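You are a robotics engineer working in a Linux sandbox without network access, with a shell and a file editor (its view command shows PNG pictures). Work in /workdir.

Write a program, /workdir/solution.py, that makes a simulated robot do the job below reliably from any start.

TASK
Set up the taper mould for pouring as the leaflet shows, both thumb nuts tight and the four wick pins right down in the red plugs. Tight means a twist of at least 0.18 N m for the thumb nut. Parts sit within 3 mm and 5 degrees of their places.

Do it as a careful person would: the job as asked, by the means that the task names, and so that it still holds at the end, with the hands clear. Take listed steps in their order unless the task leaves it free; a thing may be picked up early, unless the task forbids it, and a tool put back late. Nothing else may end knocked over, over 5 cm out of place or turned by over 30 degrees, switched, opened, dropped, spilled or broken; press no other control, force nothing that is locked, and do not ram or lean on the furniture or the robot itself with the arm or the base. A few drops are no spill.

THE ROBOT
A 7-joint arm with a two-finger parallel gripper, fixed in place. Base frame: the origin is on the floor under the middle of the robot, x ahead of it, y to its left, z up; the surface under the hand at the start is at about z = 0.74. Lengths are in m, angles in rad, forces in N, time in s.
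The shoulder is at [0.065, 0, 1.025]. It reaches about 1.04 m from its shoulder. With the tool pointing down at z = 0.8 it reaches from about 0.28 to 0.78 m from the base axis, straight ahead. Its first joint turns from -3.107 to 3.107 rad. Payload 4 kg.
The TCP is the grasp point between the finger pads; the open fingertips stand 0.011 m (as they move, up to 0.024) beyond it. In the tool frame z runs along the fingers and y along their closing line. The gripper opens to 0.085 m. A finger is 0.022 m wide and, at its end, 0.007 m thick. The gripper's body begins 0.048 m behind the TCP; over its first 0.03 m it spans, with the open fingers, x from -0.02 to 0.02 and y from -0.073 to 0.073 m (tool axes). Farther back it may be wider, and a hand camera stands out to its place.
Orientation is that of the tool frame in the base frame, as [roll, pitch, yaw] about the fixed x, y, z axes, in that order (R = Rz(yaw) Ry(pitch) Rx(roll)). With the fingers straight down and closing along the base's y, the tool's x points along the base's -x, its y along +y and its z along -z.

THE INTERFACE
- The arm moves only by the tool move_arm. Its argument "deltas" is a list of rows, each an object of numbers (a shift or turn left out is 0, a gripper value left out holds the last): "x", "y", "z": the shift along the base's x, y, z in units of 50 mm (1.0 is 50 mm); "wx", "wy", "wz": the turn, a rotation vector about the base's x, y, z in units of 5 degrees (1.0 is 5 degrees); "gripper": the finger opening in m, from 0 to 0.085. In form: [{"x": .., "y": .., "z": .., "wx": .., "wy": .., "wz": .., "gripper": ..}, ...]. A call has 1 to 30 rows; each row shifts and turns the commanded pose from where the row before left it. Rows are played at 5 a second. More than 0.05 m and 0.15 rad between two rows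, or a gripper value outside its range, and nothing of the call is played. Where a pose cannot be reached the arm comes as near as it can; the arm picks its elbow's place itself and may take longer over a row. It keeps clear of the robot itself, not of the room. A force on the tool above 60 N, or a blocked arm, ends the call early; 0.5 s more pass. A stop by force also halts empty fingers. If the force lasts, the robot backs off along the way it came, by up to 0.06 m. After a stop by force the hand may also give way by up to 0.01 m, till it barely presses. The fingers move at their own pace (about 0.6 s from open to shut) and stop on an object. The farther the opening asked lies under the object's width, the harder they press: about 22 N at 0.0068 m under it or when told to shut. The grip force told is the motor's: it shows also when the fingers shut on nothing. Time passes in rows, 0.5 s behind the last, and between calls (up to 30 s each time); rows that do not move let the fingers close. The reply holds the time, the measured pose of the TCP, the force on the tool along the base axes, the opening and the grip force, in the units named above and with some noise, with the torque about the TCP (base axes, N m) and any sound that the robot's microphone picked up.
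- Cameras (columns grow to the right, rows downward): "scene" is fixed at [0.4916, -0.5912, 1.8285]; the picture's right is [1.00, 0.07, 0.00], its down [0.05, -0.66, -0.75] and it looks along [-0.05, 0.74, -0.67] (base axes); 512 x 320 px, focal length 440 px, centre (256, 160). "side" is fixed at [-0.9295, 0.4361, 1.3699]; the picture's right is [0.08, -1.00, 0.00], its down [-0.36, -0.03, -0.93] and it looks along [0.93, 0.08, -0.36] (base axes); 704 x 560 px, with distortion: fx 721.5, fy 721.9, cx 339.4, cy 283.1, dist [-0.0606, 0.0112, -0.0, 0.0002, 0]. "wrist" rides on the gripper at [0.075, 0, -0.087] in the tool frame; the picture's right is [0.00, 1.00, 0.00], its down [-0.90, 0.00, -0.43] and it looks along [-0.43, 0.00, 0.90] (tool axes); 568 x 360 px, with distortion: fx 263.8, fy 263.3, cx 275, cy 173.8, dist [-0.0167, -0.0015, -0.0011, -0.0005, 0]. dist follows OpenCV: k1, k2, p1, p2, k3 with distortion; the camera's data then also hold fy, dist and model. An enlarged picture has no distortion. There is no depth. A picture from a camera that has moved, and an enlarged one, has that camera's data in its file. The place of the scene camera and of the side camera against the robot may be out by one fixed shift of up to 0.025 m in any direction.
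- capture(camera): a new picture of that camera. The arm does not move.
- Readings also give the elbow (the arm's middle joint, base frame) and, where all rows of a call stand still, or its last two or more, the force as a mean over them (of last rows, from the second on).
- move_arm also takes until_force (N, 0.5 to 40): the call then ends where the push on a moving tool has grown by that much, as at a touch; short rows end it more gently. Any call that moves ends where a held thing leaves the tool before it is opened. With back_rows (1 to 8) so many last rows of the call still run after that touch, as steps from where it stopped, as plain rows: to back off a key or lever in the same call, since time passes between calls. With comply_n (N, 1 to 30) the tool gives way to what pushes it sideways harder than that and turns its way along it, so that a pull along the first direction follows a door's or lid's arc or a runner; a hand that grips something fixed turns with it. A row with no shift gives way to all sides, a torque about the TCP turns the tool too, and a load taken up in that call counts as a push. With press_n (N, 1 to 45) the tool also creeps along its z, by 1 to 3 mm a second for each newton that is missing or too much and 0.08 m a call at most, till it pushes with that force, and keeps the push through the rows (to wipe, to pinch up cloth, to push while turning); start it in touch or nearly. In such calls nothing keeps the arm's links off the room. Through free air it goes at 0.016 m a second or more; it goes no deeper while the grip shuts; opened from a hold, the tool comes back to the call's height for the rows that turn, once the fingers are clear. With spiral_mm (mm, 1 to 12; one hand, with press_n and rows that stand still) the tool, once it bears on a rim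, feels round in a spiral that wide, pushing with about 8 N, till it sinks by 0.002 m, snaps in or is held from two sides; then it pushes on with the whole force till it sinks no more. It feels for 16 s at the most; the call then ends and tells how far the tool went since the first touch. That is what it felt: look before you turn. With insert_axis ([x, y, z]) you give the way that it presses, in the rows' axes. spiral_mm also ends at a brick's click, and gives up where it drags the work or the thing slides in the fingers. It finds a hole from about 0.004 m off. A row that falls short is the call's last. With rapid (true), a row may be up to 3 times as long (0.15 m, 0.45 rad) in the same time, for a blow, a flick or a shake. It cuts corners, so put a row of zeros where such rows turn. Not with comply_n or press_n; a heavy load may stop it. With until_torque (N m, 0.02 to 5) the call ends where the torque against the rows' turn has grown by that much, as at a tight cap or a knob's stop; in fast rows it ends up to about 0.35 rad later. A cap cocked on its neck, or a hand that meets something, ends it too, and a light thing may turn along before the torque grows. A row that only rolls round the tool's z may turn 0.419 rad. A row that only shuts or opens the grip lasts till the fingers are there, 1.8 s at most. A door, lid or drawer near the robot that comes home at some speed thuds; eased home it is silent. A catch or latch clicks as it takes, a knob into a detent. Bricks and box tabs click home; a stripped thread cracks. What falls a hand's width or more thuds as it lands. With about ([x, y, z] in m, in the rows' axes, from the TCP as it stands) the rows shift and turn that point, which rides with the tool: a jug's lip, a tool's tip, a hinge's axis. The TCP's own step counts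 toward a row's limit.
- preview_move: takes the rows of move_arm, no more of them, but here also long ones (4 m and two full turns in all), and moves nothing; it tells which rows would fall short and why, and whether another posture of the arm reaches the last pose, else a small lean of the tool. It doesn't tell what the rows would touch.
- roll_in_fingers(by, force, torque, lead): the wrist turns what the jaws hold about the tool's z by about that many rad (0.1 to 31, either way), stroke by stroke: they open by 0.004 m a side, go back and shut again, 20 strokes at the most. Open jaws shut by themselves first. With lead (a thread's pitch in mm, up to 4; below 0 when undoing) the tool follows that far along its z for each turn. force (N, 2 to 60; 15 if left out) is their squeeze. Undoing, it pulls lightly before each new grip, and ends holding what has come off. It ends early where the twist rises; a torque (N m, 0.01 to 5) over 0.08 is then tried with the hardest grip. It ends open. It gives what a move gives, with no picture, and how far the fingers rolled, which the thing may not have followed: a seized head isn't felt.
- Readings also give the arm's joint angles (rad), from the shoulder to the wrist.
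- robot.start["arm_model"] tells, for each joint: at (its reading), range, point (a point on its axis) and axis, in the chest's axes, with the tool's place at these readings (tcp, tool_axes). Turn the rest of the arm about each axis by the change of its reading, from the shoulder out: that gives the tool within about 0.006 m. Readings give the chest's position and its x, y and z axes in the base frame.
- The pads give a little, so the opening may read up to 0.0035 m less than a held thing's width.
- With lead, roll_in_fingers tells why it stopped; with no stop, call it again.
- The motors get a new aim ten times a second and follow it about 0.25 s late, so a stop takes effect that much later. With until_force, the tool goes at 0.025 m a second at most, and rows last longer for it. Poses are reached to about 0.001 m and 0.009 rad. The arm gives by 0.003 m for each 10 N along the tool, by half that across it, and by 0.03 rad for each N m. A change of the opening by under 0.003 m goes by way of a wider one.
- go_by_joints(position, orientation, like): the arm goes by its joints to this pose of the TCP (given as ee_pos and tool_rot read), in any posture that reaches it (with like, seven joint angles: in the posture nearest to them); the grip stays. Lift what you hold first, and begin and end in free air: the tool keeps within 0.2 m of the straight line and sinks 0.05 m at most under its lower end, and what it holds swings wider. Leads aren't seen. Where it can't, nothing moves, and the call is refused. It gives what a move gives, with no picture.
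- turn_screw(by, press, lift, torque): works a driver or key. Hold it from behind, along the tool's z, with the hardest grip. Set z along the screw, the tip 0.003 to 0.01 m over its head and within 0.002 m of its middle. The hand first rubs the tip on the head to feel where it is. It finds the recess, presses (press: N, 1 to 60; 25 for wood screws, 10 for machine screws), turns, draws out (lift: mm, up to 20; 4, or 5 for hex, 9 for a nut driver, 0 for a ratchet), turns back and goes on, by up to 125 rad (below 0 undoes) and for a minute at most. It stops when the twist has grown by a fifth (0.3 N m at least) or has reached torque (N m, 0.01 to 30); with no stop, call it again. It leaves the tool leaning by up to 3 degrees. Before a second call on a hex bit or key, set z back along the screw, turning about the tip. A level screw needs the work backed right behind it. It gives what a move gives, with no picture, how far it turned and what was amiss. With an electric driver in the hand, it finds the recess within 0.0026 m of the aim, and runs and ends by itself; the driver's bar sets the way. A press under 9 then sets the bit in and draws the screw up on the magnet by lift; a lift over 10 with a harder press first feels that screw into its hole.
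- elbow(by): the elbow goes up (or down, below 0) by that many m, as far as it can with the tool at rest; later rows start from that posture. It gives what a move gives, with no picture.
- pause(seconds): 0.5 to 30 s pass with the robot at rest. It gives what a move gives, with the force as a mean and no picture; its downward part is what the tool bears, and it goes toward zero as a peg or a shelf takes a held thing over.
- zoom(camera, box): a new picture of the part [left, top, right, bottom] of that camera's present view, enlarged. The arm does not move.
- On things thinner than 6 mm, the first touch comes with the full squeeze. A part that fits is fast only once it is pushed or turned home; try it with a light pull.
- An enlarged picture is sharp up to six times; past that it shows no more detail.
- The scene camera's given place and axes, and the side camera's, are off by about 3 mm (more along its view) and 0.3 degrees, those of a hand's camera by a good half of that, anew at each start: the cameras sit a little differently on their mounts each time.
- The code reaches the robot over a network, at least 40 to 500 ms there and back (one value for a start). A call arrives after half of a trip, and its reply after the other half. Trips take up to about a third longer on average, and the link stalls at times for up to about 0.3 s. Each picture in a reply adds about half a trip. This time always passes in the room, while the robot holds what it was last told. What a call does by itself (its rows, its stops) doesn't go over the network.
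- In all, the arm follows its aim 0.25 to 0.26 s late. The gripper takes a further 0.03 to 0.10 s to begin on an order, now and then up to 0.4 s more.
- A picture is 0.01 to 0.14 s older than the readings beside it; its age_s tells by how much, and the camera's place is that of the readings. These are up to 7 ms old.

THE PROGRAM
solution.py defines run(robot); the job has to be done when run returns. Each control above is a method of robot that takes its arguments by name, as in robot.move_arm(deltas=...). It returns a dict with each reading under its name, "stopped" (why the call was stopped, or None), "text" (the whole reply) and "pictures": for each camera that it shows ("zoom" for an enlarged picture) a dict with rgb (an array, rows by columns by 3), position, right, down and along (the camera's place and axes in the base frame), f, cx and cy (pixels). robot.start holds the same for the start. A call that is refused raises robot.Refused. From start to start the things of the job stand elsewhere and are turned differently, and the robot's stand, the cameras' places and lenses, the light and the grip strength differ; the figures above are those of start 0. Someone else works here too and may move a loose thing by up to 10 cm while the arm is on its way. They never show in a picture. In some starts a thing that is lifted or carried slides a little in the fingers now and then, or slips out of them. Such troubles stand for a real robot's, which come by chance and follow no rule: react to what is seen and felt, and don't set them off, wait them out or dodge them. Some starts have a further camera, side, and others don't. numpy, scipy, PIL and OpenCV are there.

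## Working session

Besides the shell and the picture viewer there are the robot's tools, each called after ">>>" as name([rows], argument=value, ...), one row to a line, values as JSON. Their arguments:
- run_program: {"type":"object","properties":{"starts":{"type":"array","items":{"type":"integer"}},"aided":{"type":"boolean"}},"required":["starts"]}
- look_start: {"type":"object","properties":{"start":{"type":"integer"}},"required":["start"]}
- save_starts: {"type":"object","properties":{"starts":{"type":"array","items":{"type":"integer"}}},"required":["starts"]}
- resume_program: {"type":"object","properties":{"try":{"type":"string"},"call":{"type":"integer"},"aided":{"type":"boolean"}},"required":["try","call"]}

Start 0 reads:
clock: 0.0
ee_pos: [0.0826, 0.4521, 1.0622]
tool_rot: [3.14, 0.002, -3.14]
wrist_force: [0.2, 0.1, -0.9]
moment: [0.03, -0.03, 0.02]
gripper_width: 0.0854
grip_force: 0.1
joint angles: [1.484, 0.346, -0.052, 1.384, 0.019, 1.412, 1.606]
elbow: [0.0765, 0.1405, 1.421]
chest position: [0.0002, 0.0001, 1.025]
chest axes: [[1.0, 0.0002, 0.0], [-0.0002, 1.0, 0.0], [0.0, 0.0, 1.0]]
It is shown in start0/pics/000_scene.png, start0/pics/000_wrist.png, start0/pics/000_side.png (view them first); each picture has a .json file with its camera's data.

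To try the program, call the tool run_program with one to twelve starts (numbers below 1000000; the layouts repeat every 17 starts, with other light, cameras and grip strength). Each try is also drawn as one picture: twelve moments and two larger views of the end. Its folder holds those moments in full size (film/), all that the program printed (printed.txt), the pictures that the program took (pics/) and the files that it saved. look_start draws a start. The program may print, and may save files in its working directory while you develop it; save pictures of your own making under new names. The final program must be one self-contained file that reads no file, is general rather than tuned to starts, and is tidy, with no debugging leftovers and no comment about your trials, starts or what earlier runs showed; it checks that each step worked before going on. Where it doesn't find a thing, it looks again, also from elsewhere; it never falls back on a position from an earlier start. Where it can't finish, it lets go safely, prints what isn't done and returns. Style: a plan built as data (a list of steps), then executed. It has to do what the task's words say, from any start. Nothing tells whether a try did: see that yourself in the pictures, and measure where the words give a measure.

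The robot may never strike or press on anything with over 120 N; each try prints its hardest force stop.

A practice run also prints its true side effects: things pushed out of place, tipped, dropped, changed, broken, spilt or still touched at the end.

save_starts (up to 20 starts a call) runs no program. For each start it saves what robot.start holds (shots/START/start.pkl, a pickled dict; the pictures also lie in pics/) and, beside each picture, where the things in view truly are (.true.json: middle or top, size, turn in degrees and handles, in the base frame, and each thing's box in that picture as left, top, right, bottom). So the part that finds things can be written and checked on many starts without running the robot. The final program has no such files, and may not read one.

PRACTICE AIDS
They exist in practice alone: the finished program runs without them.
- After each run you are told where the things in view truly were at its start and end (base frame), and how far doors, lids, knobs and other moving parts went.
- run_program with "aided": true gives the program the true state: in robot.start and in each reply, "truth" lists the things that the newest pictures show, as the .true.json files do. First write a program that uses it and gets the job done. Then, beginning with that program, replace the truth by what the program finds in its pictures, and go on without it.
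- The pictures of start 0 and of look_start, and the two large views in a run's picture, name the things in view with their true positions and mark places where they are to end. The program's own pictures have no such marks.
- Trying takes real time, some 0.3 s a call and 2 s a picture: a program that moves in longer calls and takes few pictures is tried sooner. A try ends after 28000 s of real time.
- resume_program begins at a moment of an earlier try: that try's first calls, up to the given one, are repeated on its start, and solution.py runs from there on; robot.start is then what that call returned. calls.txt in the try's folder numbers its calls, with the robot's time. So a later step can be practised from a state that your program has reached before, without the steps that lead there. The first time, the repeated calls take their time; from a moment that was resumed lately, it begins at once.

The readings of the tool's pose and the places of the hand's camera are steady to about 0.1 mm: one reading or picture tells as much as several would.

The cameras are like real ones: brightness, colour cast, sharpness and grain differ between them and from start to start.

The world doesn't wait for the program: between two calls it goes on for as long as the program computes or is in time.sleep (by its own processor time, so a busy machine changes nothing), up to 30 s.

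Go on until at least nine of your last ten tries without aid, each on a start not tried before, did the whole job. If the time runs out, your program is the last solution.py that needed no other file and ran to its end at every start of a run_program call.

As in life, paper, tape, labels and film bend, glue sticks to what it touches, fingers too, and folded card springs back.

```bash
cd /workdir; ls -laR . | head -50; cat start0/pics/*.json; nproc; free -g; python3 -c "import cv2, scipy, numpy, sys; print(cv2.__version__, scipy.__version__, numpy.__version__, sys.version)"
```

```text
.:
total 16
drwxr-xr-x  4 agent agent 4096 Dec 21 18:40 .
drwxr-xr-x 22 root  root  4096 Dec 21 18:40 ..
drwxr-xr-x  2 agent agent 4096 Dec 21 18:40 pics
drwxr-xr-x  3 agent agent 4096 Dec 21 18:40 start0

./pics:
total 8
drwxr-xr-x 2 agent agent 4096 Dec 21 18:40 .
drwxr-xr-x 4 agent agent 4096 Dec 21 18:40 ..

./start0:
total 12
drwxr-xr-x 3 agent agent 4096 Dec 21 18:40 .
drwxr-xr-x 4 agent agent 4096 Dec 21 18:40 ..
drwxr-xr-x 2 agent agent 4096 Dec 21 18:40 pics

./start0/pics:
total 1092
drwxr-xr-x 2 agent agent   4096 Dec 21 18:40 .
drwxr-xr-x 3 agent agent   4096 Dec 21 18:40 ..
-rw-r--r-- 1 agent agent    197 Jan  1  1970 000_scene.json
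-rw-r--r-- 1 agent agent 282139 Jan  1  1970 000_scene.png
-rw-r--r-- 1 agent agent    275 Jan  1  1970 000_side.json
-rw-r--r-- 1 agent agent 510048 Jan  1  1970 000_side.png
-rw-r--r-- 1 agent agent    276 Jan  1  1970 000_wrist.json
-rw-r--r-- 1 agent agent 302706 Jan  1  1970 000_wrist.png
{"position": [0.4916, -0.5912, 1.8285], "right": [0.9973, 0.073, 0.0], "down": [0.0485, -0.6637, -0.7465], "along": [-0.0545, 0.7445, -0.6654], "f": 439.6, "cx": 256.0, "cy": 160.0, "age_s": 0.087}{"position": [-0.9295, 0.4361, 1.3699], "right": [0.0844, -0.9964, 0.0], "down": [-0.3588, -0.0304, -0.9329], "along": [0.9296, 0.0787, -0.3601], "f": 721.5, "cx": 339.4, "cy": 283.1, "fy": 721.9, "dist": [-0.0606, 0.0112, -0.0, 0.0002, 0], "model": "radial", "age_s": 0.093}{"position": [0.0072, 0.4516, 1.1482], "right": [0.0006, 1.0, 0.0013], "down": [0.9027, -0.0011, 0.4304], "along": [0.4304, 0.0009, -0.9027], "f": 263.8, "cx": 275.0, "cy": 173.8, "fy": 263.3, "dist": [-0.0167, -0.0015, -0.0011, -0.0005, 0], "model": "radial", "age_s": 0.034}2
               total        used        free      shared  buff/cache   available
Mem:               3           0           3           0           0           3
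Swap:              0           0           0
4.12.0 1.16.1 2.3.5 3.13.15 (main, Aug  5 2026, 12:25:43) [GCC 15.3.0]
```

View /workdir/start0/pics/000_scene.png

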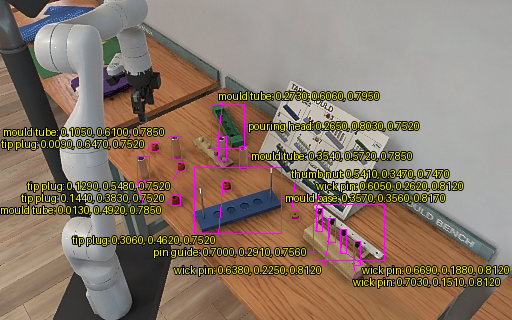

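View /workdir/start0/pics/000_wrist.png

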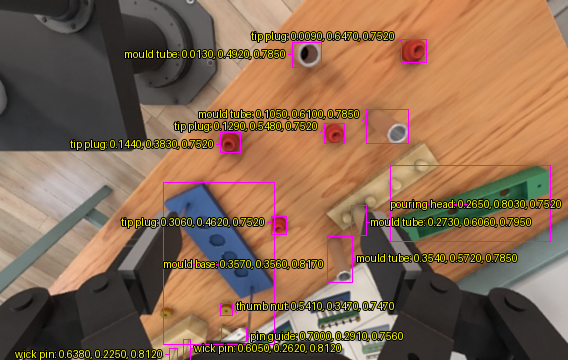

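View /workdir/start0/pics/000_side.png

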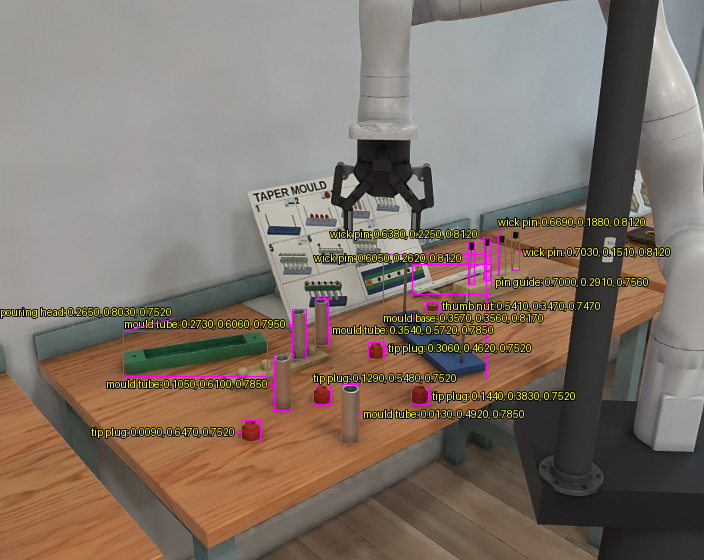

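>>> save_starts(starts=[0,1,2,3,4,5,6,7,8,9,10,11,12,13,14,15,16])

```text
shots/0: start.pkl, pics/000_scene.true.json, pics/000_wrist.true.json, pics/000_side.true.json
shots/1: start.pkl, pics/000_scene.true.json, pics/000_wrist.true.json, pics/000_side.true.json
shots/2: start.pkl, pics/000_scene.true.json, pics/000_wrist.true.json, pics/000_side.true.json
shots/3: start.pkl, pics/000_scene.true.json, pics/000_wrist.true.json, pics/000_side.true.json
shots/4: start.pkl, pics/000_scene.true.json, pics/000_wrist.true.json, pics/000_side.true.json
shots/5: start.pkl, pics/000_scene.true.json, pics/000_wrist.true.json, pics/000_side.true.json
shots/6: start.pkl, pics/000_scene.true.json, pics/000_wrist.true.json, pics/000_side.true.json
shots/7: start.pkl, pics/000_scene.true.json, pics/000_wrist.true.json, pics/000_side.true.json
shots/8: start.pkl, pics/000_scene.true.json, pics/000_wrist.true.json, pics/000_side.true.json
shots/9: start.pkl, pics/000_scene.true.json, pics/000_wrist.true.json, pics/000_side.true.json
shots/10: start.pkl, pics/000_scene.true.json, pics/000_wrist.true.json, pics/000_side.true.json
shots/11: start.pkl, pics/000_scene.true.json, pics/000_wrist.true.json, pics/000_side.true.json
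shots/12: start.pkl, pics/000_scene.true.json, pics/000_wrist.true.json, pics/000_side.true.json
shots/13: start.pkl, pics/000_scene.true.json, pics/000_wrist.true.json, pics/000_side.true.json
shots/14: start.pkl, pics/000_scene.true.json, pics/000_wrist.true.json, pics/000_side.true.json
shots/15: start.pkl, pics/000_scene.true.json, pics/000_wrist.true.json, pics/000_side.true.json
shots/16: start.pkl, pics/000_scene.true.json, pics/000_wrist.true.json, pics/000_side.true.json
```

```bash
cd /workdir; ls -R shots | head -40; cat shots/0/pics/*true.json
```

```text
shots:
0
1
10
11
12
13
14
15
16
2
3
4
5
6
7
8
9

shots/0:
pics
start.pkl

shots/0/pics:
000_scene.json
000_scene.png
000_scene.true.json
000_side.json
000_side.png
000_side.true.json
000_wrist.json
000_wrist.png
000_wrist.true.json

shots/1:
pics
start.pkl

shots/1/pics:
000_scene.json
{"time_s": 0.0, "things": [{"name": "mould base", "centre": [0.357, 0.356, 0.817], "size": [0.27, 0.08, 0.154], "yaw": -153.0, "tilt": 0, "foot_top_z": [0.74, 0.894], "box": [194, 167, 281, 233]}, {"name": "tip plug", "centre": [0.009, 0.647, 0.752], "size": [0.029, 0.029, 0.024], "yaw": -180.0, "tilt": 0, "foot_top_z": [0.74, 0.764], "box": [151, 143, 159, 151]}, {"name": "tip plug", "centre": [0.129, 0.548, 0.752], "size": [0.029, 0.029, 0.024], "yaw": -19.0, "tilt": 0, "foot_top_z": [0.74, 0.764], "box": [177, 162, 185, 171]}, {"name": "tip plug", "centre": [0.306, 0.462, 0.752], "size": [0.029, 0.029, 0.024], "yaw": 130.0, "tilt": 0, "foot_top_z": [0.74, 0.764], "box": [222, 181, 231, 190]}, {"name": "tip plug", "centre": [0.144, 0.383, 0.752], "size": [0.029, 0.029, 0.024], "yaw": 47.0, "tilt": 0, "foot_top_z": [0.74, 0.764], "box": [171, 195, 180, 205]}, {"name": "mould tube", "centre": [0.105, 0.61, 0.785], "size": [0.026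, 0.026, 0.09], "yaw": 169.0, "tilt": 0, "foot_top_z": [0.74, 0.83], "box": [171, 136, 181, 159]}, {"name": "mould tube", "centre": [0.273, 0.606, 0.795], "size": [0.026, 0.026, 0.09], "yaw": -19.0, "tilt": 0, "foot_top_z": [0.75, 0.84], "box": [218, 136, 226, 160]}, {"name": "mould tube", "centre": [0.013, 0.492, 0.785], "size": [0.026, 0.026, 0.09], "yaw": 99.0, "tilt": 0, "foot_top_z": [0.74, 0.83], "box": [137, 156, 149, 180]}, {"name": "mould tube", "centre": [0.354, 0.572, 0.785], "size": [0.026, 0.026, 0.09], "yaw": -52.0, "tilt": 0, "foot_top_z": [0.74, 0.83], "box": [239, 146, 247, 169]}, {"name": "pouring head", "centre": [0.265, 0.803, 0.752], "size": [0.264, 0.048, 0.024], "yaw": 116.0, "tilt": 0, "foot_top_z": [0.74, 0.764], "box": [211, 104, 244, 148]}, {"name": "pin guide", "centre": [0.7, 0.291, 0.756], "size": [0.264, 0.02, 0.008], "yaw": -45.0, "tilt": 0, "foot_top_z": [0.752, 0.76], "box": [313, 204, 384, 260]}, {"name": "wick pin", "centre": [0.605, 0.262, 0.812], "size": [0.013, 0.013, 0.131], "yaw": -48.0, "tilt": 1, "foot_top_z": [0.746, 0.878], "box": [316, 208, 322, 231]}, {"name": "wick pin", "centre": [0.638, 0.225, 0.812], "size": [0.013, 0.013, 0.131], "yaw": -48.0, "tilt": 1, "foot_top_z": [0.746, 0.878], "box": [328, 218, 335, 242]}, {"name": "wick pin", "centre": [0.669, 0.188, 0.812], "size": [0.013, 0.013, 0.131], "yaw": -48.0, "tilt": 1, "foot_top_z": [0.746, 0.878], "box": [340, 229, 346, 253]}, {"name": "wick pin", "centre": [0.703, 0.151, 0.812], "size": [0.013, 0.013, 0.131], "yaw": -48.0, "tilt": 1, "foot_top_z": [0.746, 0.878], "box": [353, 241, 360, 265]}, {"name": "thumb nut", "centre": [0.541, 0.347, 0.747], "size": [0.026, 0.026, 0.014], "yaw": 99.0, "tilt": 0, "foot_top_z": [0.74, 0.754], "box": [291, 211, 299, 219]}]}{"time_s":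 0.0, "things": [{"name": "mould base", "centre": [0.357, 0.356, 0.817], "size": [0.27, 0.08, 0.154], "yaw": -153.0, "tilt": 0, "foot_top_z": [0.74, 0.894], "box": [383, 254, 486, 379]}, {"name": "tip plug", "centre": [0.009, 0.647, 0.752], "size": [0.029, 0.029, 0.024], "yaw": -180.0, "tilt": 0, "foot_top_z": [0.74, 0.764], "box": [241, 420, 260, 441]}, {"name": "tip plug", "centre": [0.129, 0.548, 0.752], "size": [0.029, 0.029, 0.024], "yaw": -19.0, "tilt": 0, "foot_top_z": [0.74, 0.764], "box": [313, 385, 330, 404]}, {"name": "tip plug", "centre": [0.306, 0.462, 0.752], "size": [0.029, 0.029, 0.024], "yaw": 130.0, "tilt": 0, "foot_top_z": [0.74, 0.764], "box": [368, 342, 384, 359]}, {"name": "tip plug", "centre": [0.144, 0.383, 0.752], "size": [0.029, 0.029, 0.024], "yaw": 47.0, "tilt": 0, "foot_top_z": [0.74, 0.764], "box": [411, 385, 428, 404]}, {"name": "mould tube", "centre": [0.105, 0.61, 0.785], "size": [0.026, 0.026, 0.09], "yaw": 169.0, "tilt": 0, "foot_top_z": [0.74, 0.83], "box": [274, 355, 291, 410]}, {"name": "mould tube", "centre": [0.273, 0.606, 0.795], "size": [0.026, 0.026, 0.09], "yaw": -19.0, "tilt": 0, "foot_top_z": [0.75, 0.84], "box": [292, 309, 306, 359]}, {"name": "mould tube", "centre": [0.013, 0.492, 0.785], "size": [0.026, 0.026, 0.09], "yaw": 99.0, "tilt": 0, "foot_top_z": [0.74, 0.83], "box": [341, 384, 359, 443]}, {"name": "mould tube", "centre": [0.354, 0.572, 0.785], "size": [0.026, 0.026, 0.09], "yaw": -52.0, "tilt": 0, "foot_top_z": [0.74, 0.83], "box": [315, 298, 328, 345]}, {"name": "pouring head", "centre": [0.265, 0.803, 0.752], "size": [0.264, 0.048, 0.024], "yaw": 116.0, "tilt": 0, "foot_top_z": [0.74, 0.764], "box": [123, 331, 267, 376]}, {"name": "pin guide", "centre": [0.7, 0.291, 0.756], "size": [0.264, 0.02, 0.008], "yaw": -45.0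, "tilt": 0, "foot_top_z": [0.752, 0.76], "box": [412, 264, 491, 294]}, {"name": "wick pin", "centre": [0.605, 0.262, 0.812], "size": [0.013, 0.013, 0.131], "yaw": -48.0, "tilt": 1, "foot_top_z": [0.746, 0.878], "box": [468, 241, 474, 284]}, {"name": "wick pin", "centre": [0.638, 0.225, 0.812], "size": [0.013, 0.013, 0.131], "yaw": -48.0, "tilt": 1, "foot_top_z": [0.746, 0.878], "box": [484, 237, 490, 280]}, {"name": "wick pin", "centre": [0.669, 0.188, 0.812], "size": [0.013, 0.013, 0.131], "yaw": -48.0, "tilt": 1, "foot_top_z": [0.746, 0.878], "box": [498, 235, 505, 275]}, {"name": "wick pin", "centre": [0.703, 0.151, 0.812], "size": [0.013, 0.013, 0.131], "yaw": -48.0, "tilt": 1, "foot_top_z": [0.746, 0.878], "box": [511, 231, 519, 270]}, {"name": "thumb nut", "centre": [0.541, 0.347, 0.747], "size": [0.026, 0.026, 0.014], "yaw": 99.0, "tilt": 0, "foot_top_z": [0.74, 0.754], "box": [426, 302, 438, 311]}]}{"time_s": 0.0, "things": [{"name": "mould base", "centre": [0.357, 0.356, 0.817], "size": [0.27, 0.08, 0.154], "yaw": -153.0, "tilt": 0, "foot_top_z": [0.74, 0.894], "box": [163, 182, 274, 344]}, {"name": "tip plug", "centre": [0.009, 0.647, 0.752], "size": [0.029, 0.029, 0.024], "yaw": -180.0, "tilt": 0, "foot_top_z": [0.74, 0.764], "box": [401, 39, 426, 62]}, {"name": "tip plug", "centre": [0.129, 0.548, 0.752], "size": [0.029, 0.029, 0.024], "yaw": -19.0, "tilt": 0, "foot_top_z": [0.74, 0.764], "box": [324, 123, 344, 143]}, {"name": "tip plug", "centre": [0.306, 0.462, 0.752], "size": [0.029, 0.029, 0.024], "yaw": 130.0, "tilt": 0, "foot_top_z": [0.74, 0.764], "box": [271, 216, 286, 234]}, {"name": "tip plug", "centre": [0.144, 0.383, 0.752], "size": [0.029, 0.029, 0.024], "yaw": 47.0, "tilt": 0, "foot_top_z": [0.74, 0.764], "box": [220, 132, 240, 152]}, {"name":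 "mould tube", "centre": [0.105, 0.61, 0.785], "size": [0.026, 0.026, 0.09], "yaw": 169.0, "tilt": 0, "foot_top_z": [0.74, 0.83], "box": [366, 109, 408, 143]}, {"name": "mould tube", "centre": [0.273, 0.606, 0.795], "size": [0.026, 0.026, 0.09], "yaw": -19.0, "tilt": 0, "foot_top_z": [0.75, 0.84], "box": [351, 205, 366, 235]}, {"name": "mould tube", "centre": [0.013, 0.492, 0.785], "size": [0.026, 0.026, 0.09], "yaw": 99.0, "tilt": 0, "foot_top_z": [0.74, 0.83], "box": [292, 42, 321, 67]}, {"name": "mould tube", "centre": [0.354, 0.572, 0.785], "size": [0.026, 0.026, 0.09], "yaw": -52.0, "tilt": 0, "foot_top_z": [0.74, 0.83], "box": [327, 236, 352, 282]}, {"name": "pouring head", "centre": [0.265, 0.803, 0.752], "size": [0.264, 0.048, 0.024], "yaw": 116.0, "tilt": 0, "foot_top_z": [0.74, 0.764], "box": [390, 165, 550, 241]}, {"name": "pin guide", "centre": [0.7, 0.291, 0.756], "size": [0.264, 0.02, 0.008], "yaw": -45.0, "tilt": 0, "foot_top_z": [0.752, 0.76], "box": [221, 327, 246, 341]}, {"name": "wick pin", "centre": [0.605, 0.262, 0.812], "size": [0.013, 0.013, 0.131], "yaw": -48.0, "tilt": 1, "foot_top_z": [0.746, 0.878], "box": [183, 339, 190, 360]}, {"name": "wick pin", "centre": [0.638, 0.225, 0.812], "size": [0.013, 0.013, 0.131], "yaw": -48.0, "tilt": 1, "foot_top_z": [0.746, 0.878], "box": [169, 348, 177, 366]}, {"name": "wick pin", "centre": [0.669, 0.188, 0.812], "size": [0.013, 0.013, 0.131], "yaw": -48.0, "tilt": 1, "foot_top_z": [0.746, 0.878]}, {"name": "wick pin", "centre": [0.703, 0.151, 0.812], "size": [0.013, 0.013, 0.131], "yaw": -48.0, "tilt": 1, "foot_top_z": [0.746, 0.878]}, {"name": "thumb nut", "centre": [0.541, 0.347, 0.747], "size": [0.026, 0.026, 0.014], "yaw": 99.0, "tilt": 0, "foot_top_z": [0.74, 0.754], "box": [220, 303, 232, 315]}]}
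```

```bash
cd /workdir; cat > /tmp/m.py <<'E'
import pickle, cv2, numpy as np, json
d=pickle.load(open('shots/0/start.pkl','rb'))
for k,v in d.items():
    if k!='pictures': print(k, v)
print({k:{a:(b if a!='rgb' else b.shape) for a,b in v.items()} for k,v in d['pictures'].items()})
ims=[]
for s in range(17):
    d=pickle.load(open(f'shots/{s}/start.pkl','rb'))
    print(s, list(d['pictures']), d['ee_pos'], d['tool_rot'], d['pictures']['scene']['position'], d['pictures']['scene']['rgb'].shape, d['pictures']['wrist']['rgb'].shape, d['pictures']['wrist']['f'])
    im=d['pictures']['scene']['rgb'][...,::-1].copy()
    im=cv2.resize(im,(512,320))
    cv2.putText(im,str(s),(5,20),0,0.7,(0,255,255),2)
    ims.append(im)
ims.append(ims[0]*0)
cv2.imwrite('/tmp/a.png',np.vstack([np.hstack(ims[i:i+3]) for i in range(0,9,3)]))
cv2.imwrite('/tmp/b.png',np.vstack([np.hstack(ims[i:i+3]) for i in range(9,18,3)]))
E
python3 /tmp/m.py
```

```text
stopped None
text clock: 0.0
ee_pos: [0.0826, 0.4521, 1.0622]
tool_rot: [3.14, 0.002, -3.14]
wrist_force: [0.2, 0.1, -0.9]
moment: [0.03, -0.03, 0.02]
gripper_width: 0.0854
grip_force: 0.1
joint angles: [1.484, 0.346, -0.052, 1.384, 0.019, 1.412, 1.606]
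elbow: [0.0765, 0.1405, 1.421]
chest position: [0.0002, 0.0001, 1.025]
chest axes: [[1.0, 0.0002, 0.0], [-0.0002, 1.0, 0.0], [0.0, 0.0, 1.0]]
clock 0.0
ee_pos [0.0826, 0.4521, 1.0622]
tool_rot [3.14, 0.002, -3.14]
wrist_force [0.2, 0.1, -0.9]
moment [0.03, -0.03, 0.02]
gripper_width 0.0854
grip_force 0.1
joint angles [1.484, 0.346, -0.052, 1.384, 0.019, 1.412, 1.606]
elbow [0.0765, 0.1405, 1.421]
chest position [0.0002, 0.0001, 1.025]
chest axes [[1.0, 0.0002, 0.0], [-0.0002, 1.0, 0.0], [0.0, 0.0, 1.0]]
arm_model {'at': [1.48388, 0.34523, -0.05184, 1.38387, 0.01955, 1.41145, 1.60658], 'range': [[-3.05433, 3.05433], [-2.19911, 2.19911], [-3.05433, 3.05433], [0.03491, 2.53073], [-3.05433, 3.05433], [-2.04204, 2.04204], [-3.05433, 3.05433]], 'point': [[0.06, 0.0, -0.1284], [0.0654, -0.0005, 0.0], [0.0779, 0.0699, 0.198], [0.0777, 0.1411, 0.396], [0.0786, 0.347, 0.3634], [0.0821, 0.4516, 0.3468], [0.0822, 0.4518, 0.1793]], 'axis': [[0.0, 0.0, 1.0], [-0.9962, 0.0867, 0.0], [-0.0293, -0.3371, -0.941], [-0.9991, 0.0381, 0.0175], [-0.0349, -0.987, 0.1572], [-0.9994, 0.0351, -0.0018], [-0.0019, -0.0015, 1.0]], 'slides': [False, False, False, False, False, False, False], 'tcp': [0.0825, 0.4521, 0.0373], 'tool_axes': [[-1.0, -0.0007, -0.0019], [-0.0007, 1.0, 0.0015], [0.0019, 0.0015, -1.0]]}
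{'scene': {'position': array([ 0.4916, -0.5912,  1.8285]), 'right': array([0.9973, 0.073 , 0.    ]), 'down': array([ 0.0485, -0.6637, -0.7465]), 'along': array([-0.0545,  0.7445, -0.6654]), 'f': 439.6, 'cx': 256.0, 'cy': 160.0, 'age_s': 0.087, 'rgb': (320, 512, 3)}, 'wrist': {'position': array([0.0072, 0.4516, 1.1482]), 'right': array([6.0e-04, 1.0e+00, 1.3e-03]), 'down': array([ 0.9027, -0.0011,  0.4304]), 'along': array([ 4.304e-01,  9.000e-04, -9.027e-01]), 'f': 263.8, 'cx': 275.0, 'cy': 173.8, 'fy': 263.3, 'dist': array([-0.0167, -0.0015, -0.0011, -0.0005,  0.    ]), 'model': 'radial', 'age_s': 0.034, 'rgb': (360, 568, 3)}, 'side': {'position': array([-0.9295,  0.4361,  1.3699]), 'right': array([ 0.0844, -0.9964,  0.    ]), 'down': array([-0.3588, -0.0304, -0.9329]), 'along': array([ 0.9296,  0.0787, -0.3601]), 'f': 721.5, 'cx': 339.4, 'cy': 283.1, 'fy': 721.9, 'dist': array([-0.0606,  0.0112, -0.    ,  0.0002,  0.    ]), 'model': 'radial', 'age_s': 0.093, 'rgb': (560, 704, 3)}}
0 ['scene', 'wrist', 'side'] [0.0826, 0.4521, 1.0622] [3.14, 0.002, -3.14] [ 0.4916 -0.5912  1.8285] (320, 512, 3) (360, 568, 3) 263.8
1 ['scene', 'wrist', 'side'] [0.3101, 0.325, 1.0887] [3.141, 0.0, 3.14] [ 0.279  -0.4831  1.6822] (320, 512, 3) (360, 568, 3) 263.8
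2 ['scene', 'wrist', 'side'] [0.4873, 0.0279, 1.0487] [3.141, 0.002, 3.14] [-0.0243  0.8516  1.4765] (320, 512, 3) (360, 568, 3) 263.8
3 ['scene', 'wrist', 'side'] [0.4577, -0.0466, 1.1017] [-3.142, 0.002, -3.141] [0.1456 0.9152 1.3908] (320, 512, 3) (360, 568, 3) 263.8
4 ['scene', 'wrist', 'side'] [0.4905, 0.0962, 1.0358] [-3.142, 0.0, -3.141] [-0.3312  0.6658  1.6275] (320, 512, 3) (360, 568, 3) 263.8
5 ['scene', 'wrist', 'side'] [0.4172, 0.194, 1.0896] [3.141, 0.0, 3.14] [-0.1042 -0.7922  1.6332] (320, 512, 3) (360, 568, 3) 263.8
6 ['scene', 'wrist', 'side'] [0.2698, 0.2619, 1.1175] [3.141, 0.0, 3.142] [-0.0202 -0.8522  1.7418] (320, 512, 3) (360, 568, 3) 263.8
7 ['scene', 'wrist', 'side'] [0.1074, 0.4247, 1.0644] [-3.141, 0.0, -3.141] [ 0.4874 -0.3465  1.6885] (320, 512, 3) (360, 568, 3) 263.8
8 ['scene', 'wrist', 'side'] [0.462, 0.286, 1.0266] [3.141, 0.0, -3.142] [ 0.2216 -0.7146  1.5116] (320, 512, 3) (360, 568, 3) 263.8
9 ['scene', 'wrist', 'side'] [0.335, 0.315, 1.0507] [-3.142, 0.0, -3.142] [-0.3389  0.6802  1.3875] (320, 512, 3) (360, 568, 3) 263.8
10 ['scene', 'wrist', 'side'] [0.4796, -0.2556, 1.0418] [-3.141, 0.0, -3.141] [-0.0286 -0.7289  1.4318] (320, 512, 3) (360, 568, 3) 263.8
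11 ['scene', 'wrist', 'side'] [0.3191, 0.331, 1.0375] [3.141, 0.0, -3.141] [-0.451   0.5943  1.5912] (320, 512, 3) (360, 568, 3) 263.8
12 ['scene', 'wrist', 'side'] [0.4361, 0.0138, 1.0476] [3.142, 0.0, -3.142] [-0.1253  0.8645  1.8536] (320, 512, 3) (360, 568, 3) 263.8
13 ['scene', 'wrist', 'side'] [0.5133, 0.0303, 1.0112] [-3.141, 0.0, 3.141] [0.1905 0.7559 1.4675] (320, 512, 3) (360, 568, 3) 263.8
14 ['scene', 'wrist', 'side'] [-0.0707, 0.4261, 1.077] [3.14, 0.0, 3.141] [ 0.3811 -0.1845  1.6948] (320, 512, 3) (360, 568, 3) 263.8
15 ['scene', 'wrist', 'side'] [0.4368, 0.0584, 1.088] [3.142, 0.0, 3.14] [-0.0061  0.5973  1.7057] (320, 512, 3) (360, 568, 3) 263.8
16 ['scene', 'wrist', 'side'] [0.4877, -0.0971, 1.0776] [-3.142, -0.002, -3.14] [0.116  0.7637 1.4734] (320, 512, 3) (360, 568, 3) 263.8
```

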